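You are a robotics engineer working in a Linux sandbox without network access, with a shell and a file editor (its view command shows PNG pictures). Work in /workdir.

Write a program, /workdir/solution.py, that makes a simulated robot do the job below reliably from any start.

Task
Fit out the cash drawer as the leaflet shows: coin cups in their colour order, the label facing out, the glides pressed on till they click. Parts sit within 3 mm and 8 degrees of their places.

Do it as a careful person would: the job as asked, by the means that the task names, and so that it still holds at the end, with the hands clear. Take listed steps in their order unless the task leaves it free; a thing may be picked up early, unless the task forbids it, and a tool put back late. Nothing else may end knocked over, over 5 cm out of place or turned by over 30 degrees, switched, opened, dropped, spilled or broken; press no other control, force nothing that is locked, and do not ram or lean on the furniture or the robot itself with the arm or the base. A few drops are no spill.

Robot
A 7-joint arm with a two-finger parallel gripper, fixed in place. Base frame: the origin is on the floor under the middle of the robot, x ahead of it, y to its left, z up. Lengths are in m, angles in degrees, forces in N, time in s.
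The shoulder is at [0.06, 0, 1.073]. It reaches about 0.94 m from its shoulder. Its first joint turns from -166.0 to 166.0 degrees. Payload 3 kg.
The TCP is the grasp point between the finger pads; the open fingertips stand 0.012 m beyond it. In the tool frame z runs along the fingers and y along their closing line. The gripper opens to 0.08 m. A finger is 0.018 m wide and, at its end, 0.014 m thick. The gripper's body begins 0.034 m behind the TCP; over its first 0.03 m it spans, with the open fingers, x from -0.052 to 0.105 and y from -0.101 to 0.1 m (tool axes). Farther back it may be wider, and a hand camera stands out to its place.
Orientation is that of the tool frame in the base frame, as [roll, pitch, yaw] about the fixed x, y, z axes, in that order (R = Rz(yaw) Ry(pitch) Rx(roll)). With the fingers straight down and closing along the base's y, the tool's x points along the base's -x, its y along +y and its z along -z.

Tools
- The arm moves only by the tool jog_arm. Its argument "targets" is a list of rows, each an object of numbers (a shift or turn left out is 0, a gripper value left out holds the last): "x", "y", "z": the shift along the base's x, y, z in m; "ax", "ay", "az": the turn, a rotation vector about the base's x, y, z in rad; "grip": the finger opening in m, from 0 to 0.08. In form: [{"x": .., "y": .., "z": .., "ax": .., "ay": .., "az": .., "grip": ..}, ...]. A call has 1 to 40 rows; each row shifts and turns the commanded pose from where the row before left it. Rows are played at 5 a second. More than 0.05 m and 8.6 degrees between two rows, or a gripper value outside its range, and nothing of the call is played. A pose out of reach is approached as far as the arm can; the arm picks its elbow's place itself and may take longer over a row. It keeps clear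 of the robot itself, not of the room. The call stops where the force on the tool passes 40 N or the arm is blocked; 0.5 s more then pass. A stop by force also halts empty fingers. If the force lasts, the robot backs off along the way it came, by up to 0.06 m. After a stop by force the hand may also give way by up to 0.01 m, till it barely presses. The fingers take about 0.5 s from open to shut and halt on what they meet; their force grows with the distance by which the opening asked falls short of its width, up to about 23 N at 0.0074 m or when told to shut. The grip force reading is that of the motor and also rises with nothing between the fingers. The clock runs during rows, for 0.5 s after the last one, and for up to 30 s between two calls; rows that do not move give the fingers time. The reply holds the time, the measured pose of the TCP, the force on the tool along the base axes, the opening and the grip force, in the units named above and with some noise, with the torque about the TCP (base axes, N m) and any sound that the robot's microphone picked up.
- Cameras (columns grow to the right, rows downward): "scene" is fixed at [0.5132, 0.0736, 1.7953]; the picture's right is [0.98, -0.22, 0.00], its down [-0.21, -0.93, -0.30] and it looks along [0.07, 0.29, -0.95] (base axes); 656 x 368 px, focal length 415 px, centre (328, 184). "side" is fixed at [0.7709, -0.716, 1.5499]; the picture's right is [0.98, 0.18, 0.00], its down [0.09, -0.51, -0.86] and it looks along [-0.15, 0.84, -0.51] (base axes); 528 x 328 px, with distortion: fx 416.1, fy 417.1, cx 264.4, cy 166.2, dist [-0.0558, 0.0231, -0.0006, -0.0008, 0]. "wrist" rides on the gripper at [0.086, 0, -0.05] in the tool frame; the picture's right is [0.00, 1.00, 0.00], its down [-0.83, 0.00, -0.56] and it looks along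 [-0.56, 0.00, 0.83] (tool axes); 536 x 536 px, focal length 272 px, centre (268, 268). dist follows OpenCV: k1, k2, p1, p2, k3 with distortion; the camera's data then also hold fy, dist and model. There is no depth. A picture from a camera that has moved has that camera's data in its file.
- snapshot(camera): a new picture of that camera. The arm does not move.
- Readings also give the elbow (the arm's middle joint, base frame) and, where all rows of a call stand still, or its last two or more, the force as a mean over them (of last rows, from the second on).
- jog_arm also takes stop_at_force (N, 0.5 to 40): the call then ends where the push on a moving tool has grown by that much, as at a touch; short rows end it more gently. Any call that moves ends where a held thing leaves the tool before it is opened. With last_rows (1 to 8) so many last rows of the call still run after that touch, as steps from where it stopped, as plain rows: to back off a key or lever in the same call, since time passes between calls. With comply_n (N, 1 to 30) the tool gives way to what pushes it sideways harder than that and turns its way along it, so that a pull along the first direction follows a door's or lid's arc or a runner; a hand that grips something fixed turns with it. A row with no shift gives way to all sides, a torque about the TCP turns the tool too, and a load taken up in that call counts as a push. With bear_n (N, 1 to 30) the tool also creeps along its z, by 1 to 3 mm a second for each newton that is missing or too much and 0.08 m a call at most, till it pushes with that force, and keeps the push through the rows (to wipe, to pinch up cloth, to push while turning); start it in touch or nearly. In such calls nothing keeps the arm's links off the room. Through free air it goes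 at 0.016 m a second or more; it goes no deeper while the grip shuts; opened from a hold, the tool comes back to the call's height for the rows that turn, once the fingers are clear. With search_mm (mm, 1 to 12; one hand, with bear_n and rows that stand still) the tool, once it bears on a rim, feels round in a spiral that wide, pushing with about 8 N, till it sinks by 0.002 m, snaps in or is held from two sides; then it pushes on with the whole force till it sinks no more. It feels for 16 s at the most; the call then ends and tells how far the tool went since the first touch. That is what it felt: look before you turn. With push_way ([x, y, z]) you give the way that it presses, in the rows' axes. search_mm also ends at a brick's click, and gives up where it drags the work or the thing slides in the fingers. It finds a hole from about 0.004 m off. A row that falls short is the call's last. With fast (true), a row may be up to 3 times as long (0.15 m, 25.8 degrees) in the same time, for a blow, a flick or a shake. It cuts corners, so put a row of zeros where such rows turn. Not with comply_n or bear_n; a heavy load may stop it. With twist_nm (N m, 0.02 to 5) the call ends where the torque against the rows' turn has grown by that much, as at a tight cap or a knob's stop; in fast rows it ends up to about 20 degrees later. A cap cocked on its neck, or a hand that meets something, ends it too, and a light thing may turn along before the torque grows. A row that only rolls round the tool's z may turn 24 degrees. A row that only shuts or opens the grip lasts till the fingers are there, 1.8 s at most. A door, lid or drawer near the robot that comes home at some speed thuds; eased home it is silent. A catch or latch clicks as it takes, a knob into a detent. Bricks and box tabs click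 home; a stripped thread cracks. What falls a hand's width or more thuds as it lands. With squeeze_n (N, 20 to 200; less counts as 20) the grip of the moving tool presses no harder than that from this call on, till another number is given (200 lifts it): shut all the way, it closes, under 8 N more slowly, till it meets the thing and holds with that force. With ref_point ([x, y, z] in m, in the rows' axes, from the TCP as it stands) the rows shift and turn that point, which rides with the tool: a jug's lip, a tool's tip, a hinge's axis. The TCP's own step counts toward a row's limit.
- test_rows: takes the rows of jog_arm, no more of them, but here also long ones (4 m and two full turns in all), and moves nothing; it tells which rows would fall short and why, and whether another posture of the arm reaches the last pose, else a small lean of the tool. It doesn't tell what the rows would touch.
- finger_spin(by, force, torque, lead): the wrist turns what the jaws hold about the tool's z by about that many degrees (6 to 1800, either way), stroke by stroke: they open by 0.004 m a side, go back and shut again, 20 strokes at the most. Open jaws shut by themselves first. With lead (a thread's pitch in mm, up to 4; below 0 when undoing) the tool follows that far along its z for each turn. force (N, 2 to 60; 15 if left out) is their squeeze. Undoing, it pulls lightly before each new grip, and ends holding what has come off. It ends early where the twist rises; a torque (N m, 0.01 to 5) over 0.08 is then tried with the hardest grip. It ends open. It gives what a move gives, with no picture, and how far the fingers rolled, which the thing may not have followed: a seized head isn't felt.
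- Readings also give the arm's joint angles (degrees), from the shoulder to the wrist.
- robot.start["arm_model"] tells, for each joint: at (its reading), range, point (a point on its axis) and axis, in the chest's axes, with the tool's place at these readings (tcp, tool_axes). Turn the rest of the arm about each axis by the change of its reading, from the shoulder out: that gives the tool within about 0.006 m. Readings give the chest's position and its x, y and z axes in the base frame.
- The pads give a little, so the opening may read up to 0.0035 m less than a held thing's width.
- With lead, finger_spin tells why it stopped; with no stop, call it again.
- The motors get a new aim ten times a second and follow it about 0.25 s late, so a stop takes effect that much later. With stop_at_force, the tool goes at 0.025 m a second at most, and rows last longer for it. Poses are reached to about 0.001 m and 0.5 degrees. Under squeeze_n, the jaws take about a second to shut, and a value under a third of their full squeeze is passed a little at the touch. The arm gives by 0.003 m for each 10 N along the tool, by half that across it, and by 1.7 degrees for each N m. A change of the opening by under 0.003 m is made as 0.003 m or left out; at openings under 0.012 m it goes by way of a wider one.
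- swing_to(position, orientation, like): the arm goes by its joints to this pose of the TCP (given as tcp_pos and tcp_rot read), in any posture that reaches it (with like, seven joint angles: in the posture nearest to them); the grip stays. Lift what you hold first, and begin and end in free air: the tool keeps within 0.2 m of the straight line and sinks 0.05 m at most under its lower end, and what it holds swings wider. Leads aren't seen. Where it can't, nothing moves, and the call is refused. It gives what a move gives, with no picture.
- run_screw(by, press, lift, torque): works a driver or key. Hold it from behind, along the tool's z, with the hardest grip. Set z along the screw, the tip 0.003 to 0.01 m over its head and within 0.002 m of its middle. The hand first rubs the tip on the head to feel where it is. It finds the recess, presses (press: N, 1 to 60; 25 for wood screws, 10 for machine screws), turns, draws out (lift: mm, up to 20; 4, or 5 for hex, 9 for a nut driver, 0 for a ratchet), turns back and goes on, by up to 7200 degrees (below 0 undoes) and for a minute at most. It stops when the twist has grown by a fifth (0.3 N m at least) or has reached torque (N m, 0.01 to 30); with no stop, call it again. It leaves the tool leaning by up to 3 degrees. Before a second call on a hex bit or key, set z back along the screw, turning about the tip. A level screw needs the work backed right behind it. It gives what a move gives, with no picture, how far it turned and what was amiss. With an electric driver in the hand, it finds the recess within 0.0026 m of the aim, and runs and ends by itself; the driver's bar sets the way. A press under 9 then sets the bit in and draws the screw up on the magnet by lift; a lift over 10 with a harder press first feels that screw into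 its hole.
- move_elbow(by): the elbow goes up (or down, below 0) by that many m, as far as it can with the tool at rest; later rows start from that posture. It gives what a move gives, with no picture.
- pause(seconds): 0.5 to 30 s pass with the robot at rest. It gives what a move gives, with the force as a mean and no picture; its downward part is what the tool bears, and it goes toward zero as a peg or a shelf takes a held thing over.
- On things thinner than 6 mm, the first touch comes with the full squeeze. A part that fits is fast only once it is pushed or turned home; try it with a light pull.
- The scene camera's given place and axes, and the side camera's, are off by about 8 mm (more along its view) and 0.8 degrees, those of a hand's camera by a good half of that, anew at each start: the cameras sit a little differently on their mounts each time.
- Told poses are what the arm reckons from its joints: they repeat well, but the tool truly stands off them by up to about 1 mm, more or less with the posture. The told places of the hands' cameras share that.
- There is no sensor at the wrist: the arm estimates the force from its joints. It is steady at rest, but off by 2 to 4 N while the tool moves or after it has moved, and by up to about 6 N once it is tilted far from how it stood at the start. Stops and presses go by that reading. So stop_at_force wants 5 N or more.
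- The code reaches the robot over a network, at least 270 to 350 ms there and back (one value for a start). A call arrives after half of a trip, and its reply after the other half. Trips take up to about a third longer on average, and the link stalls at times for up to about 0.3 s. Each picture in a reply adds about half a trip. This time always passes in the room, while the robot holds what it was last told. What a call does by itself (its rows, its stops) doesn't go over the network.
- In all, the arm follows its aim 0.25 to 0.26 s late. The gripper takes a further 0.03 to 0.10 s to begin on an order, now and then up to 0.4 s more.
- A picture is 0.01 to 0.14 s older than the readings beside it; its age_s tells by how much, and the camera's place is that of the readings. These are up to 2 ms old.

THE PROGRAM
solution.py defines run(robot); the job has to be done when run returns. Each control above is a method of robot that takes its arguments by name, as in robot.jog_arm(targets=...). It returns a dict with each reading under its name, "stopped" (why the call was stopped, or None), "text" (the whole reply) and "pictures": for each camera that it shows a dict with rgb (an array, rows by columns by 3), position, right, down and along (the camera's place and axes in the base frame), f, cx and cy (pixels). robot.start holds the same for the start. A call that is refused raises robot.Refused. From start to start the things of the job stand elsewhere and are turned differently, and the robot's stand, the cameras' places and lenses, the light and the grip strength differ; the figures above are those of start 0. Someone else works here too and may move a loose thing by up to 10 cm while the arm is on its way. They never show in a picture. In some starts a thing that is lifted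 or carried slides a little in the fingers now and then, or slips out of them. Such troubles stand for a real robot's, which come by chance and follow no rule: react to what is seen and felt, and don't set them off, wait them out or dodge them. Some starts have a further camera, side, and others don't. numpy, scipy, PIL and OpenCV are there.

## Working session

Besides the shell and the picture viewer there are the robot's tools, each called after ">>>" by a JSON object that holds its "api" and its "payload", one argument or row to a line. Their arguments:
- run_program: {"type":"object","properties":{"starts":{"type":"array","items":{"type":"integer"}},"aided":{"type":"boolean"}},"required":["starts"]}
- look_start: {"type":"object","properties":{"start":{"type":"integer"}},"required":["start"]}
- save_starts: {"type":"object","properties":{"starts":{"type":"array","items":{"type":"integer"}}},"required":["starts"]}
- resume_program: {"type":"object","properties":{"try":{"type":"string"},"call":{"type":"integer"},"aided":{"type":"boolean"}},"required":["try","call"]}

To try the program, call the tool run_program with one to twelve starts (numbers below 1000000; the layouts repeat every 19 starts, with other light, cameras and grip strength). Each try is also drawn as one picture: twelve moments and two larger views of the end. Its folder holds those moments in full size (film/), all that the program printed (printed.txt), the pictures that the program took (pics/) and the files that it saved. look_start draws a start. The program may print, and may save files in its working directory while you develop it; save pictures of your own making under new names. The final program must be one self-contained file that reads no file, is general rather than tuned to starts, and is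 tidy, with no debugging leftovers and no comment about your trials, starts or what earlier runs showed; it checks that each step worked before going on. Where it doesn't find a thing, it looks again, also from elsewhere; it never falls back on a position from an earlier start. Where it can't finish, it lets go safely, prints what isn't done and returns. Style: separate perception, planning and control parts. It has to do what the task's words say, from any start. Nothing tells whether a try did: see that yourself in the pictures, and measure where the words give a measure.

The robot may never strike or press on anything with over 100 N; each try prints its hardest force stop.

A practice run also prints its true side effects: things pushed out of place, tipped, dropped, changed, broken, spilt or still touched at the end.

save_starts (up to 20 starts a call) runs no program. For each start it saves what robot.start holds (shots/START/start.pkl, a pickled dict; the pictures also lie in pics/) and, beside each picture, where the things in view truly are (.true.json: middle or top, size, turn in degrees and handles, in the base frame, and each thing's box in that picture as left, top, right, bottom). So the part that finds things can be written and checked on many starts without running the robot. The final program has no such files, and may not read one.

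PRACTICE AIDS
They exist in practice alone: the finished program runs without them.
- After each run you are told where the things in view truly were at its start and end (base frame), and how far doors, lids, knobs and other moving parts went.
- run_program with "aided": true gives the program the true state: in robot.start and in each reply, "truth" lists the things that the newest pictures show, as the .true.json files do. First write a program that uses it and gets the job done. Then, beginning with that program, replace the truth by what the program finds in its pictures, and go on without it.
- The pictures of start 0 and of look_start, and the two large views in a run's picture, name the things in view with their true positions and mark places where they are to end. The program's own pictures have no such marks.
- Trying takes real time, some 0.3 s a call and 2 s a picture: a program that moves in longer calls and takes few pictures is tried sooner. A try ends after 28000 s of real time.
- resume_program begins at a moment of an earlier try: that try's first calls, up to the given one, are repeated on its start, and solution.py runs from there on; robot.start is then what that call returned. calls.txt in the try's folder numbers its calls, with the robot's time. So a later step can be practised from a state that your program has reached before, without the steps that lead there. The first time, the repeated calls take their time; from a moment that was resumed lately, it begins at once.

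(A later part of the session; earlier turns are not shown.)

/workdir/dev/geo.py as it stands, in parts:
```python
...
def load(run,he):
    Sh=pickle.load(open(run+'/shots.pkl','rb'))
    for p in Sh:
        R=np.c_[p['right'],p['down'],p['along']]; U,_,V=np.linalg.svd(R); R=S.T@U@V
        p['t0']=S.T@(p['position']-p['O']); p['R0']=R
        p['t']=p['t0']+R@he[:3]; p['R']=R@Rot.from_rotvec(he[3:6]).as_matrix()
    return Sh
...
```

```bash
cd /workdir; cat src/00_head.py src/25_kinds.py src/20_shapes.py; cat dev/build.sh dev/hooks.py
```

```text
"""Fits out the cash drawer as its leaflet shows.

The program has four parts: the shapes of the things, perception (finding those shapes in
pictures), planning (grasps that the arm can reach and that touch nothing) and control (the arm
and the steps of the job).
"""

import collections
import contextlib
import dataclasses
import functools
import itertools
import math

import cv2
import numpy as np
from scipy.ndimage import map_coordinates
from scipy.optimize import least_squares
from scipy.spatial import ConvexHull, cKDTree
from scipy.spatial.transform import Rotation


class Setback(Exception):
    """A step did not work."""


class NoRoom(Setback):
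    """The hand has no room to grip a part where it is."""
@dataclasses.dataclass(eq=False)
class Kind:
    """A kind of part: how it looks, where the kit keeps it, how it is held and how it is fitted."""

    name: str
    shape: Shape
    store: tuple         # the side of the drawer on which its board lies: x0, x1, y0, y1
    levels: tuple        # the heights at which its foot may stand
    period: float        # the turn after which it is the same again; 0 if it is round
    places: list         # its places in the drawer
    grip: tuple          # the point by which it is held
    headings: tuple      # the ways that the hand may face there
    width: float         # its width between the fingers
    tips: float          # the fingertips stay above this height on it
    sway: tuple          # how far it may be turned in the hand, about the tool's axes
    mouth: float         # the height of its foot at which it enters its place
    play: float          # how well it has to be lined up there
    entered: float       # the height of its foot below which it may be let go
    push: float = 0.0    # the force with which it is pressed home; 0 if it just stands there
    crown: tuple = ()    # the point at which it is pressed
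    paints: tuple = ()   # the colours that its main body may have
    sag: float = 0.0     # how far it leans about its x on its board
    leeway: float = 0.0  # how much higher it may be gripped where there is little room
    lowest: float = 0.0  # the height of its foot at which the fingers come down on the drawer
    lead: tuple = ()     # a way in, corner first and along the walls: x, y, height of its foot, turn about y
    pinches: tuple = ()  # how it can be gripped after a fall: point, closing directions, width
    marks: Shape = None  # what tells which way round a plate lies
    anvil: tuple = ()    # where a plate can be stood on the drawer's rim: x, y, yaw

    def sheet(self):
        return sheet_shape(*self.size[::2])

    @property
    def corners(self):
        return np.vstack(self.shape.corners)

    def samples(self):
        """Its corners, and points between them."""
        return np.vstack([np.linspace(a, a[np.linalg.norm(a[:, None] - a, axis=2).argmax(1)], 8).reshape(-1, 3)
                          for a in self.shape.corners])

    @property
    def size(self):
        return np.ptp(self.corners, axis=0)

    @property
    def middle(self):
        """The middle of its main body."""
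        return (self.shape.corners[0].min(0) + self.shape.corners[0].max(0)) / 2

    @property
    def is_plate(self):
        return self.size[1] < 3

    @property
    def is_long(self):
        return self.size[0] > 150

    @property
    def slide(self):
        """How far it may slide down in the fingers and yet be held."""
        return 18 if self.is_long else 8

    @property
    def is_loose(self):
        return len(self.levels) > 1


LEFT, RIGHT, AHEAD = (-480, -170, -270, 170), (175, 440, -270, 150), (-170, 170, -250, -145)
IN_SLOT, LOOSE, ALL_ROUND = (5,), (0, 6, 12, 18), tuple(range(0, 360, 10))
SLOT_DEPTH = 13.0
ACROSS = circle(1, 0)[:12]

LONG_DIVIDER = Kind(
    "long divider", divider_shape(142, CROSS_GUIDES), LEFT, IN_SLOT, 180, [upright(0, LONG_GUIDE, FLOOR)],
    grip=(0, 0, 28), headings=(0, 180), width=2, tips=16, sway=(0.15, 0.3, 0.1),
    mouth=RIM, play=0.5, entered=17, push=10, crown=(36, 0, 44), leeway=12, anvil=(0, -111, 0),
    marks=plate_marks(284, 44, grid(CROSS_GUIDES, (-1.4, 1.4)).sum(1), (-1, 1), 24, 40))
CROSS_DIVIDER = Kind(
    "cross divider", divider_shape(99), LEFT, IN_SLOT, 360, [upright(x, 0, FLOOR, 90) for x in CROSS_GUIDES],
    grip=(-20, 0, 28), headings=(0,), width=2, tips=16, sway=(0.15, 0.3, 0.1),
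    mouth=RIM, play=0.5, entered=17, push=10, crown=(0, 0, 44), leeway=12, anvil=(-148, 0, 90),
    marks=plate_marks(198, 44, (LONG_GUIDE - 1.4, LONG_GUIDE + 1.4), (-1, 1), 4, 20))
WEIGHT = Kind(
    "note weight", weight_shape(), RIGHT, LOOSE, 360, [upright(x, PIN_ROW, FLOOR) for x in CELLS],
    grip=(0, 0, 31), headings=ALL_ROUND, width=14, tips=5, sway=(0.3, 1.2, 3),
    mouth=45, play=0.5, entered=28, paints=("brass",), leeway=4,
    pinches=(*(((0, 0, z), ACROSS, 14) for z in (16, 26, 33)), *(((0, y, 1), [Z], 2) for y in (-25, -45, -65)),
             ((0, -20, 1), [X], 24.5), ((0, -45, 1), [X], 27)))
CUP = Kind(
    "coin cup", cup_shape(), RIGHT, LOOSE, 180, [upright(x, -73.75, FLOOR) for x in CELLS],
    grip=(0, 0, 34), headings=(90, 270), width=3, tips=15, sway=(0.3, 0.7, 0.3),
    mouth=RIM, play=0.6, entered=26, paints=("red", "yellow", "green", "blue"), leeway=6,
    pinches=(*(((x, 0, 20), [Y], 44) for x in (-18, 0, 18)), *(((0, y, 20), [X], 60) for y in (-10, 10)),
             *(((x, y, 17), [Z], 33.4) for x, y in grid((-20, 20), (-12, 12))), *(((0, y, 45), [X], 3) for y in (-10, 10))))
LOCK = Kind(
    "lock", lock_shape(), AHEAD, (0, *IN_SLOT, 12, 18), 360, [upright(*POCKET, 23)],
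    grip=(0, 0, 42), headings=(0, 180), width=3.6, tips=32.5, sway=(0.2, 0.7, 0.2),
    mouth=RIM, play=0.3, entered=40, push=20, crown=(0, 0, 44), paints=("brass",),
    pinches=(((0, 0, 10), [X], 30), ((0, 0, 22), [X], 30), ((0, -2.75, 20), [Y], 19.5), ((0, 0, 41), [Y], 3.6)))
LABEL = Kind(
    "label", label_shape(), AHEAD, IN_SLOT, 360, [upright(*HOLDER, 18.6)],
    grip=(0, 0, 35), headings=(0, 180), width=2, tips=20, sway=(0.2, 0.5, 0.2),
    mouth=RIM + 2.5, play=0.45, entered=35.5, push=15, crown=(0, 0, 38), lowest=RIM + 13.5 - 35,
    lead=((1.5, -0.9, 49.5, -5), (1.5, 0.5, 46.5, -5), (1.5, 0.5, 43.3, -5), (-0.8, 0.5, 43.3, -5),
          (-0.7, 0.5, 39.5, -4), (0, 0, 36, 0)),
    anvil=(HOLDER[0], -111, 0), marks=plate_marks(50, 38, span(16, 1), [-1], 16, 23))
PULL = Kind(
    "pull", pull_shape(), AHEAD, IN_SLOT, 360, [upright(*SOCKETS, 17.15)],
    grip=(0, -16.5, 25), headings=(90,), width=71.8, tips=14.3, sway=(0.5, 0.8, 0.15),
    mouth=37.2, play=0.4, entered=28, push=20, crown=(0, -6, 29.25), sag=2.8)
GLIDE = Kind(
    "glide", glide_shape(), LEFT, LOOSE, 0, [upright(*stud, RIM) for stud in STUDS],
    grip=(0, 0, 12), headings=ALL_ROUND, width=16, tips=1.3, sway=(0.3, 1.5, 0.01),
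    mouth=61, play=0.45, entered=57.5, push=20, crown=(0, 0, 12), paints=("white",), leeway=3,
    pinches=(((0, 0, 6), ACROSS, 16), ((0, 0, 6), [Z], 12)))
KINDS = (LONG_DIVIDER, CROSS_DIVIDER, WEIGHT, CUP, LOCK, LABEL, PULL, GLIDE)
# ----------------------------------------------------------------------------
# The shapes of the things
#
# The drawer's frame lies on the table under the middle of its tray: x to the right, y to the
# rear.  A part's frame lies at the middle of its foot and has the drawer's axes once it is fitted.
# ----------------------------------------------------------------------------

RIM, FLOOR, FRONT = 53.0, 6.0, -121.85
CELLS = (-108.0, -36.0, 36.0, 108.0)
CROSS_GUIDES, LONG_GUIDE, PIN_ROW = (-72.0, 0.0, 72.0), -46.75, 84.0
POCKET, HOLDER, SOCKETS = (89.95, -110.8), (-91.9, -123.6), (0.0, -128.2)
STUDS = [(x, y) for y in (80.1, -76.8) for x in (-155.1, 155.1)]
BOARDS = [((-395, -210, 0), (-195, 105, 18)), ((195, -205, 0), (400, 90, 12))]


def drawer_shape():
    shape = Shape(2.5)
    x, y, (px, py), hx = 143.35, 99.77, POCKET, HOLDER[0]
    shape.line((-148, FRONT, RIM), (px - 9, FRONT, RIM), 1).line((px + 9, FRONT, RIM), (148, FRONT, RIM), 1)
    shape.line((-140, -y, RIM), (140, -y, RIM), -1).line((-140, y, RIM), (140, y, RIM), 1)
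    shape.line((-140, 102.95, RIM), (140, 102.95, RIM), -1).line((-140, FRONT, 3.3), (140, FRONT, 3.3), 1)
    shape.path([(px + a, py + b, RIM) for a, b in
                ((-6.6, -7.4), (-15.4, -7.4), (-15.4, 7.4), (15.4, 7.4), (15.4, -7.4), (6.6, -7.4))], 1)
    shape.block((-152, FRONT, 0), (152, -y, RIM)).block((-146, y, 0), (146, 103, RIM))
    for side in (-1, 1):
        shape.line((side * 164, -97, 52.85), (side * 164, 98, 52.85), side)
        shape.line((side * x, -97, RIM), (side * x, 97, RIM), -side)
        shape.line((side * 152.1, -120, RIM), (side * 152.1, -102, RIM), side)
        shape.line((px + side * 6.6, FRONT, 37), (px + side * 6.6, FRONT, 52))
        shape.block((side * x, -y, 0), (side * 164, 103, 52.85))
        socket = np.array([side * 32, SOCKETS[1], 0])
        shape.ring(socket + 37.15 * Z, 3.2, -1).flank(socket + 16 * Z, socket + 33 * Z, 6.7)
        shape.rod(socket + 14 * Z, socket + 36.5 * Z, 6.6)
        shape.line((hx + side * 28.2, -128.4, 17), (hx + side * 28.2, -128.4, 42))
        shape.line((hx + side * 22.75, -128.4, 20), (hx + side * 22.75, -128.4, 40))
        shape.block((hx + side * 22.75, -128.4, 15.4), (hx + side * 28.2, FRONT, 41))
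        for wall in (-1, 1):
            shape.line((side * 138, LONG_GUIDE + wall * 1.3, 10), (side * 138, LONG_GUIDE + wall * 1.3, 42), wall * side)
            for guide in CROSS_GUIDES:
                shape.line((guide + wall * 1.3, side * 95, 10), (guide + wall * 1.3, side * 95, 42), -wall * side)
    for cell in CELLS:
        shape.flank((cell, PIN_ROW, 14), (cell, PIN_ROW, 40), 2.95)
    for stud in STUDS:
        shape.flank((*stud, 54), (*stud, 59), 2.4).rod((*stud, RIM), (*stud, 61), 2.3)
    return shape


def leaflet_shape():
    """The room that the leaflet and its stand take up behind the drawer."""
    return Shape().hull([(x, y, z) for x in (-225, 225) for y, z in ((128, 0), (132, 40), (277, 322), (330, 0))])


def ground_shape():
    """What a fallen part may lie on or against: the boards and the rack round the drawer, its floor and its pins."""
    shape = Shape().block(*BOARDS[0]).block(*BOARDS[1]).block((-149, -213, 0), (149, -177, 18))
    for cell in CELLS:
        shape.rod((cell, PIN_ROW, 0), (cell, PIN_ROW, 45), 3)
    return shape.block((-146, -100, 0), (146, 100, FLOOR))


def divider_shape(half, slots=()):
    shape = Shape(2.0)
    cuts = [-half] + [slot + side * 3.8 for slot in slots for side in (-1, 1)] + [half]
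    for a, b in zip(cuts[::2], cuts[1::2]):
        shape.line((a + 1, -1, 44), (b - 1, -1, 44), 1).line((a + 1, 1, 44), (b - 1, 1, 44), -1)
    for x, y in grid((-half, half), (-1, 1)):
        shape.line((x, y, 20), (x, y, 43))
    return shape.block((-half, -1, 0), (half, 1, 44))


def sheet_shape(length, height):
    """A plate as it shows from any side."""
    return Shape(2.5).body(grid((-length / 2, length / 2), (-1, 1), (0, height)))


def plate_marks(length, height, xs, faces, low, high):
    """Upright lines on a plate's faces: the sides of its notches, or the strokes of its print."""
    shape = Shape(1.0)
    for x, y in grid(xs, faces):
        shape.line((x, y, low), (x, y, high))
    return shape.block((-length / 2, -1, 0), (length / 2, 1, height))


def plate_ends(length, height):
    """The two ends of a plate's bright top edge."""
    shape = Shape(0.25)
    for side in (-1, 1):
        shape.line((side * length / 2, -0.6, height), (side * length / 2, 0.6, height), side)
    return shape


def plate_corners(length, height):
    """The four corners of a plate that is seen edge-on."""
    shape = Shape(0.25)
    for x, z in grid((-length / 2, length / 2), (0, height)):
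        shape.line((x, -0.6, z), (x, 0.6, z))
    return shape.block((-length / 2, -1, 0), (length / 2, 1, height))


def weight_shape():
    shape = Shape(2.0)
    shape.ring(36.8 * Z, 3.25, -1).body(np.vstack([circle(7, 2), circle(7, 36.1), circle(6.2, 36.9)]))
    tongue = np.vstack([circle(11.1, 0), [(-14.5, -68, 0), (-9, -76.1, 0), (9, -76.1, 0), (14.5, -68, 0)]])
    return shape.body(np.vstack([tongue, tongue + 2 * Z]), -1)


def cup_shape():
    shape = Shape(2.5)
    shape.body(np.vstack([rounded(28.3, 20.3, 5.3, 0.2), rounded(30, 22, 7, 2.8), rounded(30, 22, 7, 33.4)]))
    shape.path(rounded(28.27, 20.23, 5.5, 33.65), -1, closed=True)
    return shape.body(grid((-1.4, 1.4), (-19, 19), (33, 45.7)))


LOCK_BODY, BARREL = ((-15, -7, 0), (15, 7, 30)), pose((0, -7, 18.45), (90, 0, 0))


def lock_shape():
    shape = Shape(1.5).block(*LOCK_BODY).body(apply(BARREL, np.vstack([circle(5.9, 0), circle(5.9, 4.6), circle(5, 5.5)])))
    shape.path([(-15, -7, 30), (15, -7, 30), (15, 7, 30), (-15, 7, 30)], closed=True)
    for x, y in grid((-15, 15), (-7, 7)):
        shape.line((x, y, 12), (x, y, 29))
    return shape.box((-7.8, -1.8, 30), (7.8, 1.8, 44))


def label_shape():
    shape = Shape(1.5)
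    shape.line((-24, -1, 38), (24, -1, 38), 1).line((-24, 1, 38), (24, 1, 38), -1)
    for x, y in grid((-25, 25), (-1, 1)):
        shape.line((x, y, 12), (x, y, 37))
    return shape.block((-25, -1, 0), (25, 1, 38))


def pull_shape():
    """The pull's frame lies midway between the tips of its pins."""
    shape = Shape(1.5)
    for x in (-31.9, 31.9):
        shape.ring((x, 0, 29.05), 3.95).flank((x, 0, 21), (x, 0, 27.5), 5.35).rod((x, 0, 20), (x, 0, 28.3), 5.25)
        shape.flank((x, 0, 12), (x, 0, 19), 3.0).rod((x, 0, 0), (x, 0, 20), 2.9)
        shape.flank((x, -7, 24.1), (x, -19, 24.1), 3.75).rod((x, 0, 24.1), (x, -24, 24.1), 3.7)
    return shape.flank((-24, -25.85, 24.1), (24, -25.85, 24.1), 3.95).rod((-30, -25.85, 24.1), (30, -25.85, 24.1), 3.8)


def glide_shape():
    return Shape(1.5).ring(12 * Z, 6.85).body(np.vstack([circle(8, 0), circle(8, 10.7), circle(6.85, 12)]))


FINGERTIP = 12.0


def finger_shape(opening):
    """The two fingers, in the tool frame."""
    shape, gap = Shape(), opening / 2
    shape.margin = 0.0
    for side in (-1, 1):
        shape.block((-10, side * (gap - 0.3), -10), (10, side * (gap + 14.5), 12))
        shape.hull(np.vstack([grid((-10.5, 10.5), side * (gap + np.array([5, 15.5])), [-6]),
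                              grid((-12, 12), side * (gap + np.array([13, 27])), [-24]),
                              grid((-12, 12), side * (gap + np.array([13, 29])), [-40])]))
    return shape


def opening_for(width):
    return min(80.0, max(width + 10, 15))


@functools.cache
def hand_points(opening):
    """Points on the hand wherever it could come to touch something, in the tool frame."""
    def skin(low, high, step=6.0):
        points = grid(*(np.linspace(a, b, max(2, math.ceil(abs(b - a) / step) + 1)) for a, b in zip(low, high)))
        return points[((points == low) | (points == high)).any(1)]

    gap = opening / 2
    fingers = np.vstack([skin((-9, gap, -6), (9, gap + 14, 12), 3)]
                        + [skin((-11, gap + out - 8, z), (11, gap + out, z - 0.1))
                           for out, z in ((17, -11), (20.5, -16), (24, -21), (27, -26))])
    return np.vstack([fingers, fingers * (1, -1, 1), skin((-23, -101, -40), (23, 101, -34)),
                      skin((68, -17, -85), (105, 17, -44)), skin((-52, -60, -85), (-30, 60, -42), 8),
                      skin((-45, -104, -150), (35, 104, -60), 25), skin((-55, -55, -300), (55, 55, -150), 40)])


DRAWER, LEAFLET, GROUND = drawer_shape(), leaflet_shape(), ground_shape()
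#!/bin/bash
# build.sh [final]
cd /workdir
python - "$@" <<'P'
import glob,sys
s='\n\n'.join(open(f).read().rstrip('\n')+'\n' for f in sorted(glob.glob('src/[0-9]*.py')))
if 'final' not in sys.argv:
    import os
    h=open('dev/hooks.py').read()
    s+=h.replace('#MORE',open('dev/more.py').read() if os.path.exists('dev/more.py') else '')
    for f in sys.argv[1:]: s+='\n'+open(f).read()
compile(s,'solution.py','exec'); open('solution.py','w').write(s); print(len(s.split('\n')),'lines')
P


# ---- dev hooks
import pickle as _pk, time as _time
_LOG=open('log.txt','w'); _SH=[]; _ST={}
np.set_printoptions(suppress=True,linewidth=200,precision=2)
def log(*a): print(*a,file=_LOG,flush=True)
class _Robot:
    def __init__(s,r): s.r=r; s.start=r.start; s.Refused=r.Refused; s.n=0; s.clock=0; s.truth=None
    def __getattr__(s,name):
        def call(**k):
            out=getattr(s.r,name)(**k); s.n+=1; s.clock=out.get('clock',s.clock)
            if name=='snapshot':
                s.truth=out.get('truth'); j=_ST.get('job'); arm=_ST.get('arm')
                d=dict(out['pictures'][k['camera']]); d.update(camera=k['camera'],call=s.n,truth=s.truth,tool=arm.tool,opening=arm.opening,joints=arm.joints)
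                if j: d.update(mount=j.bench.mount,drawer=j.bench.drawer,parts=[(p.kind.name,p.pose.copy(),p.fitted) for p in j.bench.parts])
                _SH.append(d); log(f'[{s.n}] pic {len(_SH)-1} t={s.clock} q={arm.joints}')
            elif name!='pause' or 'sound' in out['text']:
                extra=[l for l in out['text'].split('\n') if not any(l.startswith(w) for w in ('clock','tcp_','force','wrist_t','opening','finger_f','joint','elbow','chest','mean force','truth'))]
                j=_ST.get('job'); at=''
                if j and j.bench.drawer is not None and 'tcp_pos' in out: at=apply(inverse(j.bench.drawer),1000*np.array(out['tcp_pos']))
                log(f'[{s.n}] {name}',len(k.get('targets',())),{a:b for a,b in k.items() if a!='targets'} or '',at,'F',out.get('force'),'op',out.get('opening'),' | '.join(extra)[:300])
            return out
        return call
def _wrap(owner,name,after):
    f=owner[name] if isinstance(owner,dict) else getattr(owner,name)
    def g(*a,**k):
        try: r=f(*a,**k)
        except Setback as e:
            log('  SETBACK in',name,e); raise
        after(r,*a,**k); return r
    if isinstance(owner,dict): owner[name]=g
    else: setattr(owner,name,g)
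def _six(T): return np.r_[T[:3,3],turn_of(T)]
_G=globals()
_wrap(Arm,'__init__',lambda r,s,*a:_ST.update(arm=s))
_wrap(Job,'__init__',lambda r,s,*a:_ST.update(job=s))
_wrap(_G,'calibrate',lambda r,s,g:log('  calib',len(s),_six(r[0]),r[1][:3,3],round(yaw_of(r[1]),3)))
_wrap(_G,'catch_drawer',lambda r,p,g,room:log('  catch',r and (_six(inverse(g)@r[0]),round(r[1].support,2),r[1].count)))
_wrap(_G,'spot_drawer',lambda r,*a:log('  spot',[(T[:3,3].round(),round(yaw_of(T))) for T in r[:3]]))
#MORE
_run=run
def run(robot):
    t=_time.process_time(); R=_ST['robot']=_Robot(robot)
    try: _run(R)
    except Exception:
        import traceback; log(traceback.format_exc()); print(traceback.format_exc()[-600:])
    finally:
        for k in range(0,len(_SH),50): _pk.dump([cv2.imencode('.png',d.pop('rgb'))[1] for d in _SH[k:k+50]],open(f'rgb{k//50}.pkl','wb'))
        j=_ST.get('job'); _pk.dump(dict(shots=_SH,start={k:v for k,v in robot.start.items() if k!='pictures'},mount=j and j.bench.mount,drawer=j and j.bench.drawer),open('data.pkl','wb')); log('cpu',_time.process_time()-t)
```

```bash
cd /workdir; cat dev/q19.py | head -40; cat dev/q31.py; cat dev/x_plates.py dev/x_inject.py; cat dev/more.py
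```

```text
from reg import *
import re
def cases(prefix):
    for run in sorted(r for r in os.listdir('/workdir/runs') if r.startswith(prefix)):
        at=None
        for l in open(f'/workdir/runs/{run}/log.txt'):
            if 'DROPPED' in l: at=l[l.index('['):].strip()
            m=re.match(r'CASE (.*) (\d+)',l)
            if m: yield run,m.group(1),int(m.group(2)),at
if __name__=='__main__':
    ims=[]
    for run,name,i,at in cases(sys.argv[1]):
        if not any(w in name for w in sys.argv[2:]): continue
        R,P=load_run(run); D=inverse(R['drawer'])
        L=[t for t in truths(R['shots'][i:i+3]) if name.split()[0] in t['name']]
        print(run[4:],name,i,at,[(apply(D,1000*np.array(t['centre'])).round().astype(int).tolist(),t['tilt']) for t in L if t['tilt']>0 or len(L)==1])
        ims.append(draw(P[i],[],0.7,crop=(0,90,536,536),label=f'{run[9:]} {name} {i}'))
    mont(ims,4)
from q10 import *
from q19 import cases
ims=[]
for run,name,i,at in cases(sys.argv[1]):
    if not any(w in name for w in sys.argv[2:]): continue
    R,P,b,pl=restore(run,i); k=KIND[name]; pics=P[i:i+3]; t0=time.time(); D=inverse(b.drawer)
    ok=b.search_plates(k,pics)
    L=[t for t in truths(R['shots'][i:i+3]) if name.split()[0] in t['name']]
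    s=f'{run} {name} {i} {time.time()-t0:.0f}s '+str([(apply(D,1000*np.array(t['centre'])).round().astype(int).tolist(),t['tilt']) for t in L if t['tilt']>0 or len(L)==1])
    if ok:
        T=b.parts[-1].pose; s+=f' -> {apply(D@T,k.middle).round()} {tilt_of(T):.0f} x {(D@T)[:3,0].round(1)} z {(D@T)[:3,2].round(1)}'
        ims.append(draw(pics[0],[(k.sheet,T),(k.marks,T)],scale=320,label=f'{run[9:]} {i}'))
    print(s,flush=True)
mont(ims,4)
# drop plates/pull somewhere on their way, take three pictures of each, and go on
_DROP={'on':False}; _travel0=Hand.travel
def _travel(s,goal):
    if _DROP['on'] and s.part:
        _DROP['on']=False; rng=_DROP['rng']; arm=s.arm
        body=np.vstack([hand_points(round(arm.opening)),apply(s.held,s.part.kind.corners)+SLIDE*Z])
        P=s.planner.route(arm.tool,goal,body,20)[:38]
        n=int(rng.integers(1,len(P)+1)); at=arm.tool; rows=[]
        for T in P[:n+2]:
            way,at=change(at,T),T; rows.append(dict(zip(("x","y","z","ax","ay","az"),map(float,np.r_[way[:3]/1000,np.radians(way[3:])]))))
        rows[n-1]['grip']=min(80,s.width+8)/1000
        arm._read(arm.robot.jog_arm(targets=rows)); arm.rest(); arm.grip(0)
        log('  DROPPED',s.part.kind.name,_loc(P[n-1])[:3,3].round(),'row',n,'of',len(P)); _DROP['at']=_loc(P[n-1])[:3,3]
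        raise Setback('injected')
    return _travel0(s,goal)
Hand.travel=_travel
_fit0=Job.fit
def _runp(s):
    s.survey(); b=s.bench; rng=_DROP['rng']=np.random.default_rng(int(abs(b.drawer[0,3])*100)); first=rng.random()<.45
    todo=[(LABEL,0),(PULL,0)]+([(LONG_DIVIDER,0)] if first else [(None,0),(CROSS_DIVIDER,0),(CROSS_DIVIDER,2)])
    for kind,i in todo:
        try:
            if kind is None: _fit0(s,LONG_DIVIDER,LONG_DIVIDER.places[0],None); continue
            part=s.find(kind,None); _DROP['on']=True; s.attempt(part,kind.places[i])
        except Setback as e:
            s.hand.withdraw()
            if _DROP['on'] or kind is None: log('FAILED',e); _DROP['on']=False; continue
            b.parts.remove(part); x,y,_=_DROP['at']; s.views((x,y,20),260,3); log('CASE',kind.name,len(_SH)-3)
            b.parts.append(Part(kind,b.drawer@upright(0,0,-500),None,fitted=True))
Job.run=_runp
_DROP={'on':False}; _KINDS=(WEIGHT,CUP,LOCK,GLIDE); _SHARE=1.0
_travel0=Hand.travel
def _travel(s,goal):
    if _DROP['on'] and s.part:
        _DROP['on']=False; rng=_DROP['rng']; arm=s.arm
        body=np.vstack([hand_points(round(arm.opening)),apply(s.held,s.part.kind.corners)+SLIDE*Z])
        P=s.planner.route(arm.tool,goal,body,20)[:38]
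        n=min(len(P),int(rng.integers(1,7)) if rng.random()<.65 else int(rng.integers(1,len(P)+1)))
        at=arm.tool; rows=[]
        for T in P[:n+2]:
            way,at=change(at,T),T; rows.append(dict(zip(("x","y","z","ax","ay","az"),map(float,np.r_[way[:3]/1000,np.radians(way[3:])]))))
        rows[n-1]['grip']=min(80,s.width+8)/1000
        arm._read(arm.robot.jog_arm(targets=rows)); arm.rest(); arm.grip(0)
        log('  DROPPED',s.part.kind.name,_loc(P[n-1])[:3,3].round(),'row',n,'of',len(P))
        raise Setback('injected')
    return _travel0(s,goal)
Hand.travel=_travel
_fit0=Job.fit
def _fit(s,kind,place,colour):
    _DROP.setdefault('rng',np.random.default_rng(int(abs(s.bench.drawer[0,3])*100)))
    _DROP['on']=on=kind in _KINDS and _DROP['rng'].random()<_SHARE; n=_ST['robot'].n
    try:
        _fit0(s,kind,place,colour); log('RESULT ok',kind.name,on,_ST['robot'].n-n)
    except Setback as e:
        log('RESULT LOST',kind.name,on,e,_ST['robot'].n-n); print('LOST',kind.name,e); s.hand.withdraw()
        if s.bench.missing(kind): s.bench.parts.append(Part(kind,s.bench.drawer@upright(0,0,-500),colour,fitted=True))
Job.fit=_fit
def _loc(T): return inverse(_ST['job'].bench.drawer)@T
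def _truth(part):
    tr=_ST['robot'].truth
    if not tr: return ''
    L=tr if isinstance(tr,list) else sum([v for v in tr.values() if isinstance(v,list)],[])
    c=np.vstack(part.kind.shape.corners); mid=apply(part.pose,(c.min(0)+c.max(0))/2); D=_ST['job'].bench.drawer
    L=[t for t in L if isinstance(t,dict) and 'centre' in t and part.kind.name.split()[-1] in t['name']]
    if not L: return ''
    t=min(L,key=lambda t:np.linalg.norm(1000*np.array(t['centre'])-mid))
    return f"est-true {(mid-1000*np.array(t['centre']))@D[:3,:3]} tilt {t['tilt']}"
def _ov(*it): _SH[-1].setdefault('overlay',[]).extend(it)
_fits=[]
_wrap(_G,'fit_edges',lambda r,*a,**k:_fits.append(r))
def _refit(f):
    def g(s,part,picture):
        b=part.pose; _fits.clear(); r=f(s,part,picture); _ov((part.kind.name,part.pose))
        log('  refit',part.kind.name,r,_six(inverse(b)@part.pose),[(round(x.support,2),x.count) for x in _fits],_truth(part)); return r
    return g
Bench.refit=_refit(Bench.refit)
def _inhand(f):
    def g(s,part,picture,held):
        _fits.clear(); r=f(s,part,picture,held); _ov((part.kind.name,picture.tool@r))
        log('  in_hand',_six(inverse(held)@r),[(round(x.support,2),x.count) for x in _fits],_truth(dataclasses.replace(part,pose=picture.tool@r))); return r
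    return g
Bench.in_hand=_inhand(Bench.in_hand)
def _din(r,s,p):
    _ov(('drawer',r)); at=p.tool[:3,3].copy(); at[2]=s.drawer[2,3]+50; q=apply(inverse(s.drawer),at)
    log('  drawer_in',apply(inverse(s.drawer)@r,q)-q,turn_of(inverse(s.drawer)@r),round(_fits[-1].support,2),_fits[-1].count)
_wrap(Bench,'drawer_in',_din)
_wrap(Hand,'press',lambda r,s,p,f:log('  PRESSED',p.kind.name,f,np.round(r,2)))
_wrap(Job,'secure',lambda r,s,p,g,c:log('  SECURE',p.kind.name,r,_six(inverse(g)@_loc(p.pose))))
for _n in ('travel','sight','measure','set_down'): _wrap(Hand,_n,lambda *a:0)
_wrap(Job,'fetch',lambda *a:0)
_wrap(Hand,'set_down',lambda r,s,T:log('  SET DOWN',_six(_loc(T))))
_wrap(Job,'look_round',lambda r,s,k,*a:log('  REVIEW',k.name,np.round(a),[('*'*int(p.fallen),_loc(p.pose)[:3,3].round().astype(int).tolist()) for p in s.bench.spare(k)],'missing',[q.name for q in KINDS if s.bench.missing(q)]))
_wrap(Hand,'lower',lambda r,s,p,*a:log('  INSERTED',s.part.kind.name,_six(inverse(p)@_loc(s.arm.tool@s.held))))
_wrap(Hand,'take',lambda r,s,p,g,w:log('  TAKEN',p.kind.name,p.colour,_six(_loc(p.pose)),'heading',round(wrap(yaw_of(_loc(s.arm.tool))+180)),'lean',round(180-tilt_of(s.arm.tool)),_six(s.held@g)))
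_wrap(Job,'survey',lambda r,s:log('  SURVEY',s.order,len(s.bench.parts)))
_wrap(Planner,'righting',lambda r,s,p:log('  RIGHTING',p.kind.name,'tilt',round(tilt_of(p.pose)),'at',r[0][:3,3].round(),'w',r[1],'leans',round(180-tilt_of(p.pose@r[0])),round(180-tilt_of(r[2])),'left',round(tilt_of(r[2]@inverse(r[0]))),_loc(r[2])[:3,3].round()))
def _fl(r,ps,m,k,seed,o):
    for d in _SH[-len(ps):]: d.setdefault('overlay',[]).append((k.name,r[0])); d['seed']=seed
    log('  LYING',k.name,'pics',len(_SH)-len(ps),_loc(r[0]@pose(k.middle))[:3,3].round(),'tilt',round(tilt_of(r[0])),round(r[1].support,2),r[1].count,_truth(Part(k,r[0])))
_wrap(_G,'find_lying',_fl)
_wrap(Bench,'traces',lambda r,s,*a:log('  TRACES',[(c,apply(inverse(s.drawer),p).round().astype(int).tolist()) for c,p in r]))
_wrap(Planner,'tug',lambda r,s,p:log('  TUG',p.kind.name,_loc(r[0])[:3,3].round(),(r[1]@s.bench.drawer[:3,:3]).round()))
_wrap(Bench,'track_drawer',lambda r,s,*a:log('  TRACK',r,s.drawer[:3,3],round(yaw_of(s.drawer),2)))
```

```bash
cd /workdir; cat src/10_geometry.py | grep -n "^def \|^class \|    def "
```

```text
8:def pose(position=(0, 0, 0), turn=(0, 0, 0)):
16:def upright(x, y, z, yaw=0.0):
20:def offset(six):
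24:def inverse(T):
31:def apply(T, points):
35:def turn_of(R):
40:def yaw_of(T):
44:def tilt_of(T):
48:def about(pivot, six):
53:def levelled(T, pivot=(0, 0, 0)):
58:def change(a, b):
63:def steps(a, b, length, angle=7.0):
70:def moved(T, six):
77:def wrap(angle, period=360.0):
81:def unit(v):
86:def shifted(T, by):
92:def grid(*axes):
97:def span(half, step):
102:def circle(radius, z, count=24):
107:def rounded(half_x, half_y, radius, z):
116:def cells(points):
121:def height_map(solids, level):
129:class Shape:
136:    def __init__(self, spacing=2.0):
147:    def _add(self, points, tangents, light):
153:    def _stations(self, length):
157:    def line(self, a, b, light=0):
162:    def path(self, corners, light=0, closed=False):
167:    def ring(self, centre, radius, light=0, axes=(X, Y), arc=(0, 360)):
173:    def flank(self, a, b, radius, light=0, radius_b=None):
178:    def hull(self, corners):
183:    def body(self, corners, light=0):
188:    def block(self, low, high):
191:    def rod(self, a, b, radius):
197:    def box(self, low, high):
205:    def hides(self, points, eye, margin=-0.3):
217:    def distance(self, points):
221:    def outline(self, eye):
```

```bash
cd /workdir; python dev/q31.py 029 div label 2>&1 | cut -c1-190; sed -n 112,128p src/10_geometry.py; sed -n 205,222p src/10_geometry.py; cat dev/q10.py | head -30
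```

```text
029_start50 label 15 6s [([-20, -156, 1], 90)] -> [ -20. -156.    2.] 91 x [1. 0. 0.] z [-0.  1. -0.]
029_start50 long divider 23 11s [([2, -47, 59], 4)] -> [  3. -46.  58.] 5 x [ 1.  -0.   0.1] z [-0.1 -0.1  1. ]
029_start51 label 15 5s [([-111, -237, 1], 90)] -> [-111. -237.    2.] 91 x [ 1. -0.  0.] z [-0. -1. -0.]
029_start51 cross divider 25 8s []
029_start51 cross divider 29 10s [([2, -6, 38], 94)] -> [ 2. -5. 38.] 95 x [-0.2  0.9 -0.3] z [ 1.   0.2 -0.1]
029_start52 label 15 5s [([-89, -154, 1], 90)] -> [ -89. -154.    2.] 89 x [ 1.  -0.1  0. ] z [-0.1 -1.   0. ]
029_start52 long divider 23 9s [([-34, -61, 36], 89)] -> [-33. -61.  37.] 87 x [ 1.   0.2 -0.2] z [ 0.2 -1.   0.1]
029_start53 label 15 4s [([-81, -156, 0], 90)] -> [ -82. -155.    2.] 89 x [ 1. -0. -0.] z [-0. -1.  0.]
029_start53 long divider 23 10s [([-180, -67, 52], 88)] -> [-181.  -68.   54.] 88 x [0.7 0.7 0. ] z [ 0.7 -0.7  0. ]
029_start54 label 15 5s [([-96, -140, 19], 0)] -> [ -94. -127.   24.] 0 x [ 1. -0. -0.] z [0. 0. 1.]
029_start54 cross divider 25 8s [([-118, 0, 52], 47)] -> [-118.    0.   52.] 45 x [-0.1  0.9 -0.3] z [0.6 0.3 0.7]
029_start54 cross divider 29 9s [([-85, 2, 45], 51), ([30, 1, 36], 96)] -> [-86.   1.  45.] 49 x [-0.5  0.8 -0.3] z [0.5 0.5 0.7]
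029_start55 label 15 5s [([-109, -150, 1], 90)] -> [-110. -150.    3.] 92 x [ 1.  -0.2 -0. ] z [ 0.2  1.  -0. ]
029_start55 long divider 23 9s [([-302, -52, 40], 4)] -> [-302.  -52.   40.] 4 x [ 0.1  1.  -0. ] z [0.1 0.  1. ]

MAP_CELLS, CELL = 300, 5.0


def cells(points):
    """The rows and columns in a height map at which points lie."""
    return tuple(np.clip(points[..., axis] / CELL + MAP_CELLS / 2, 0, MAP_CELLS - 1).round().astype(np.int32) for axis in (1, 0))


def height_map(solids, level):
    """A map of the tops of solids, given by their corners, that stand on a level."""
    heights = np.full((MAP_CELLS, MAP_CELLS), level, np.float32)
    for corners in sorted(solids, key=lambda corners: corners[:, 2].max()):
        cv2.fillConvexPoly(heights, cv2.convexHull(np.stack(cells(corners)[::-1], 1)), max(level, corners[:, 2].max()))
    return heights


    def hides(self, points, eye, margin=-0.3):
        """Which points have one of the solids, grown by margin, between them and the eye."""
        hidden = np.zeros(len(points), bool)
        for planes in self.solids:
            at_point = points @ planes[:, :3].T + planes[:, 3] - margin
            at_eye = planes[:, :3] @ eye + planes[:, 3] - margin
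            cross = at_point / np.where(at_point == at_eye, 1e-9, at_point - at_eye)
            enter = np.where(at_point > 0, np.where(at_eye > 0, 2, cross), 0).max(1)
            leave = np.where((at_point <= 0) & (at_eye > 0), cross, 1).min(1)
            hidden |= enter < leave
        return hidden

    def distance(self, points):
        """About how far the nearest of the points is from the solids; below zero inside them."""
        return min((points @ planes[:, :3].T + planes[:, 3]).max(1).min() for planes in self.solids)

    def outline(self, eye):
        """Points, tangents and lights of all that shows from the eye."""
from reg import *
import time
def restore(run,i):
    R,P=load_run(run); b,_,_=survey(run); d=R['shots'][i]
    b.parts=[Part(KIND[n],T,None,fitted=f) for n,T,f in d['parts']]
    L=truths(R['shots'][max(0,i-40):i+3])
    for p in b.parts:
        if p.kind is CUP: p.colour=min([t for t in L if 'cup' in t['name']],key=lambda t:np.linalg.norm(1000*np.array(t['centre'])-p.pose[:3,3]))['name'].split()[0]
        elif p.kind.paints: p.colour=p.kind.paints[0]
    b.upset=set(KINDS)
    return R,P,b,Planner(Reach(R['start']),b)
def plan(pl,p):
    D=inverse(pl.bench.drawer); t0=time.time(); s=''
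    try:
        if p.fallen:
            g,w,T=pl.righting(p); s=f'w {w} at {g[:3,3].round()} pick {180-tilt_of(p.pose@g):.0f} place {180-tilt_of(T):.0f} left {tilt_of(T@inverse(g)):.0f} at {apply(D,T[:3,3]).round()}'
        else: s='hold' if pl.hold(p,p.pose,None) else 1/0
    except (NoRoom,ZeroDivisionError):
        try: T,w=pl.tug(p); s=f'TUG {apply(D,T[:3,3]).round()} {(w@D[:3,:3].T).round()}'
        except Setback: s='HEMMED'
    return f'{p.kind.name} {apply(D@p.pose,p.kind.middle).round()} tilt {tilt_of(p.pose):.0f}: {s} {time.time()-t0:.1f}s'
if __name__=='__main__':
  for a in sys.argv[1:]:
    run,i=a.split(':'); i=int(i); R,P,b,pl=restore(run,i); n,T=R['shots'][i]['overlay'][0]
    p=Part(KIND[n],T); b.parts.append(p); print(a,plan(pl,p),flush=True)
```

```bash
cd /workdir; cat dev/x_reach.py; ls runs | tail -8; for r in runs/032*; do echo $r; grep -v "^\[\|calib\|catch\|spot" $r/log.txt | cut -c1-200 | head -40; break; done
```

```text
def _runr(s):
    pic,seen,_=s.find_drawer(); b=s.bench; b.drawer=upright(*seen[:3,3],yaw_of(seen)); arm=s.arm; first=True
    print('shoulder',apply(inverse(b.drawer),s.reach.shoulder).round())
    for roll in (90,70):
        line=[]
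        for x in (-380,-300,-172,0,172,300,380):
            for heading in (0,180):
                T=b.drawer@pose((x,-266,1),(roll,0,0))@hand_pose((0,0,0),heading)
                Ps=s.planner.route(arm.tool,T@pose(-30*Z),hand_points(15),None)+[T]
                Ps=Ps[::-1][::1+len(Ps)//41][::-1]; at=arm.tool; rows=[]
                for U in Ps:
                    way,at=change(at,U),U; rows.append(dict(zip(("x","y","z","ax","ay","az"),map(float,np.r_[way[:3]/1000,np.radians(way[3:])]))))
                r=arm.robot.r.test_rows(targets=rows); t=r['text'] if isinstance(r,dict) else str(r)
                log(roll,x,heading,len(rows),'twist',round(s.reach.posture(T)[6]),t.replace('\n',' | ')[:400])
Job.run=_runr
031_start67
031_start68
031_start69
031_start70
031_start71
032_start53
032_start62
032_start66
runs/032_start53
90 -380 0 25 twist 120 would fall short: row 12, 13, 14, 15, 16, 17, 18, 19, 20, 21, 22, 23, 24 (row 12: the arm would meet the robot's body; short by 0.021 m and 6.0 degrees; another posture of the a
90 -380 180 25 twist -60 every row is in reach
90 -300 0 25 twist 112 would fall short: row 12, 13, 14, 15, 16, 17, 18, 19, 20, 21, 22, 23, 24 (row 12: the arm would meet the robot's body; short by 0.008 m and 3.0 degrees; another posture of the a
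90 -300 180 25 twist -68 would fall short: row 24 (row 24: the arm would meet the robot's body; short by 0.02 m and 0.0 degrees; no clear posture reaches the last pose from here; it does with the tool
90 -172 0 25 twist 97 would fall short: row 14, 15, 16, 17, 18, 19, 20, 21, 22, 23, 24 (row 14: the arm would meet the robot's body; short by 0.014 m and 7.0 degrees; no clear posture reaches the last
90 -172 180 25 twist -83 would fall short: row 15, 16, 17, 18, 19, 20, 21, 22, 23, 24 (row 15: joint 5 at its end (1 is at the shoulder); short by 0.014 m and 7.0 degrees; no clear posture reaches the
90 0 0 25 twist 76 every row is in reach
90 0 180 25 twist -104 would fall short: row 17, 18, 19, 20, 21, 22, 23, 24 (row 17: joint 5, 7 at its end (1 is at the shoulder); short by 0.009 m and 6.0 degrees; another posture of the arm reaches 
90 172 0 25 twist 58 every row is in reach
90 172 180 25 twist -122 would fall short: row 18, 19, 20, 21, 22, 23, 24 (row 18: joint 5, 7 at its end (1 is at the shoulder); short by 0.004 m and 2.0 degrees; another posture of the arm reaches th
90 300 0 25 twist 48 every row is in reach
90 300 180 25 twist -132 would fall short: row 22, 23, 24 (row 22: joint 2, 6 at its end (1 is at the shoulder); short by 0.026 m and 1.0 degrees; another posture of the arm reaches the last pose)
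90 380 0 25 twist 43 every row is in reach
90 380 180 25 twist -137 would fall short: row 20, 21, 22, 23, 24 (row 20: joint 5, 7 at its end (1 is at the shoulder); short by 0.026 m and 1.0 degrees; another posture of the arm reaches the last p
70 -380 0 22 twist 120 would fall short: row 12, 13, 14, 15, 16, 17, 18, 19, 20, 21 (row 12: joint 6 at its end (1 is at the shoulder); short by 0.003 m and 1.0 degrees; another posture of the arm rea
70 -380 180 22 twist -60 every row is in reach
70 -300 0 22 twist 112 would fall short: row 13, 14, 15, 16, 17, 18, 19, 20, 21 (row 13: the arm would meet the robot's body; short by 0.02 m and 6.0 degrees; another posture of the arm reaches the la
70 -300 180 22 twist -68 every row is in reach
70 -172 0 22 twist 97 would fall short: row 14, 15, 16, 17, 18, 19, 20, 21 (row 14: the arm would meet the robot's body; short by 0.007 m and 3.0 degrees; another posture of the arm reaches the last p
70 -172 180 22 twist -83 would fall short: row 16, 17, 18, 19, 20, 21 (row 16: joint 5 at its end (1 is at the shoulder); short by 0.013 m and 6.0 degrees; another posture of the arm reaches the last 
70 0 0 22 twist 76 every row is in reach
70 0 180 22 twist -104 would fall short: row 17, 18, 19, 20, 21 (row 17: joint 2, 5 at its end (1 is at the shoulder); short by 0.006 m and 3.0 degrees; another posture of the arm reaches the last pos
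70 172 0 22 twist 58 every row is in reach
70 172 180 22 twist -122 every row is in reach
70 300 0 22 twist 48 every row is in reach
70 300 180 22 twist -132 every row is in reach
70 380 0 22 twist 43 every row is in reach
70 380 180 22 twist -137 every row is in reach
cpu 11.892583329
```

```bash
cd /workdir; for r in runs/032*; do echo $r $(cat $r/printed.txt | head -1); grep -E "^(90|70) (0|172|300|380) " $r/log.txt | sed -e 's/would fall short: row[ 0-9,]*//' | cut -c1-110; done; python - <<'P'
import pickle,glob
d=pickle.load(open('runs/032_start53/data.pkl','rb')); m=d['start']['arm_model']
for k,v in m.items(): print(k,v)
P
```

```text
runs/032_start53 shoulder [-118. -724. 332.]
90 0 0 25 twist 76 every row is in reach
90 0 180 25 twist -104 (row 17: joint 5, 7 at its end (1 is at the shoulder); short by 0.009 m and 6.0 degrees
90 172 0 25 twist 58 every row is in reach
90 172 180 25 twist -122 (row 18: joint 5, 7 at its end (1 is at the shoulder); short by 0.004 m and 2.0 degre
90 300 0 25 twist 48 every row is in reach
90 300 180 25 twist -132 (row 22: joint 2, 6 at its end (1 is at the shoulder); short by 0.026 m and 1.0 degre
90 380 0 25 twist 43 every row is in reach
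90 380 180 25 twist -137 (row 20: joint 5, 7 at its end (1 is at the shoulder); short by 0.026 m and 1.0 degre
70 0 0 22 twist 76 every row is in reach
70 0 180 22 twist -104 (row 17: joint 2, 5 at its end (1 is at the shoulder); short by 0.006 m and 3.0 degrees
70 172 0 22 twist 58 every row is in reach
70 172 180 22 twist -122 every row is in reach
70 300 0 22 twist 48 every row is in reach
70 300 180 22 twist -132 every row is in reach
70 380 0 22 twist 43 every row is in reach
70 380 180 22 twist -137 every row is in reach
runs/032_start62 shoulder [ -66. -519. 334.]
90 0 0 25 twist 75 (row 12: the arm would meet the robot's body; short by 0.011 m and 7.0 degrees; no clear po
90 0 180 25 twist -105 (row 11: joint 4, 7 at its end (1 is at the shoulder); short by 0.004 m and 3.0 degrees
90 172 0 25 twist 47 (row 16: joint 4 at its end (1 is at the shoulder); short by 0.004 m and 2.0 degrees; ano
90 172 180 25 twist -133 (row 13: joint 4, 7 at its end (1 is at the shoulder); short by 0.013 m and 6.0 degre
90 300 0 25 twist 35 every row is in reach
90 300 180 25 twist -145 (row 23: joint 2, 7 at its end (1 is at the shoulder); short by 0.024 m and 0.0 degre
90 380 0 25 twist 30 every row is in reach
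90 380 180 25 twist -150 (row 23: joint 2, 7 at its end (1 is at the shoulder); short by 0.033 m and 0.0 degre
70 0 0 22 twist 75 (row 12: the arm would meet the robot's body; short by 0.01 m and 5.0 degrees; no clear pos
70 0 180 22 twist -105 (row 11: joint 4, 7 at its end (1 is at the shoulder); short by 0.004 m and 1.0 degrees
70 172 0 22 twist 47 every row is in reach
70 172 180 22 twist -133 (row 13: joint 4, 7 at its end (1 is at the shoulder); short by 0.01 m and 4.0 degree
70 300 0 22 twist 35 every row is in reach
70 300 180 22 twist -145 every row is in reach
70 380 0 22 twist 30 every row is in reach
70 380 180 22 twist -150 every row is in reach
runs/032_start66 shoulder [ -68. -661. 328.]
90 0 0 25 twist 80 (row 17: joint 4 at its end (1 is at the shoulder); short by 0.003 m and 2.0 degrees; anoth
90 0 180 25 twist -100 (row 15: joint 5, 7 at its end (1 is at the shoulder); short by 0.004 m and 3.0 degrees
90 172 0 25 twist 59 every row is in reach
90 172 180 25 twist -121 (row 18: joint 2, 5 at its end (1 is at the shoulder); short by 0.011 m and 6.0 degre
90 300 0 25 twist 47 every row is in reach
90 300 180 25 twist -133 (row 23: joint 2, 6 at its end (1 is at the shoulder); short by 0.035 m and 0.0 degre
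90 380 0 25 twist 41 every row is in reach
90 380 180 25 twist -139 (row 21: joint 2, 6 at its end (1 is at the shoulder); short by 0.025 m and 0.0 degre
70 0 0 22 twist 80 every row is in reach
70 0 180 22 twist -100 (row 16: joint 2, 5 at its end (1 is at the shoulder); short by 0.004 m and 2.0 degrees
70 172 0 22 twist 59 every row is in reach
70 172 180 22 twist -121 (row 21: joint 2, 5 at its end (1 is at the shoulder); short by 0.039 m and 1.0 degre
70 300 0 22 twist 47 every row is in reach
70 300 180 22 twist -133 every row is in reach
70 380 0 22 twist 41 every row is in reach
70 380 180 22 twist -139 every row is in reach
at [46.86, -0.71, 0.18, 129.64, -0.03, 51.02, 47.02]
range [[-164.0, 164.0], [-99.0, 99.0], [-164.0, 164.0], [6.0, 174.0], [-164.0, 164.0], [-33.0, 179.0], [-209.0, 119.0]]
point [[0.06, 0.0, 0.0], [0.06, 0.0, 0.0], [0.0573, -0.0029, 0.316], [0.1136, 0.0575, 0.317], [0.3525, 0.314, 0.1399], [0.3525, 0.314, 0.1399], [0.4125, 0.3785, 0.0329]]
axis [[0.0, 0.0, 1.0], [-0.7296, 0.6838, 0.0], [-0.0085, -0.009, 0.9999], [-0.7318, 0.6816, 0.0], [0.5302, 0.5692, -0.6284], [-0.732, 0.6813, -0.0005], [0.0009, 0.0003, -1.0]]
slides [False, False, False, False, False, False, False]
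tcp [0.4126, 0.3785, -0.0671]
tool_axes [[-1.0, -0.0006, -0.0009], [-0.0006, 1.0, 0.0003], [0.0009, 0.0003, -1.0]]
```

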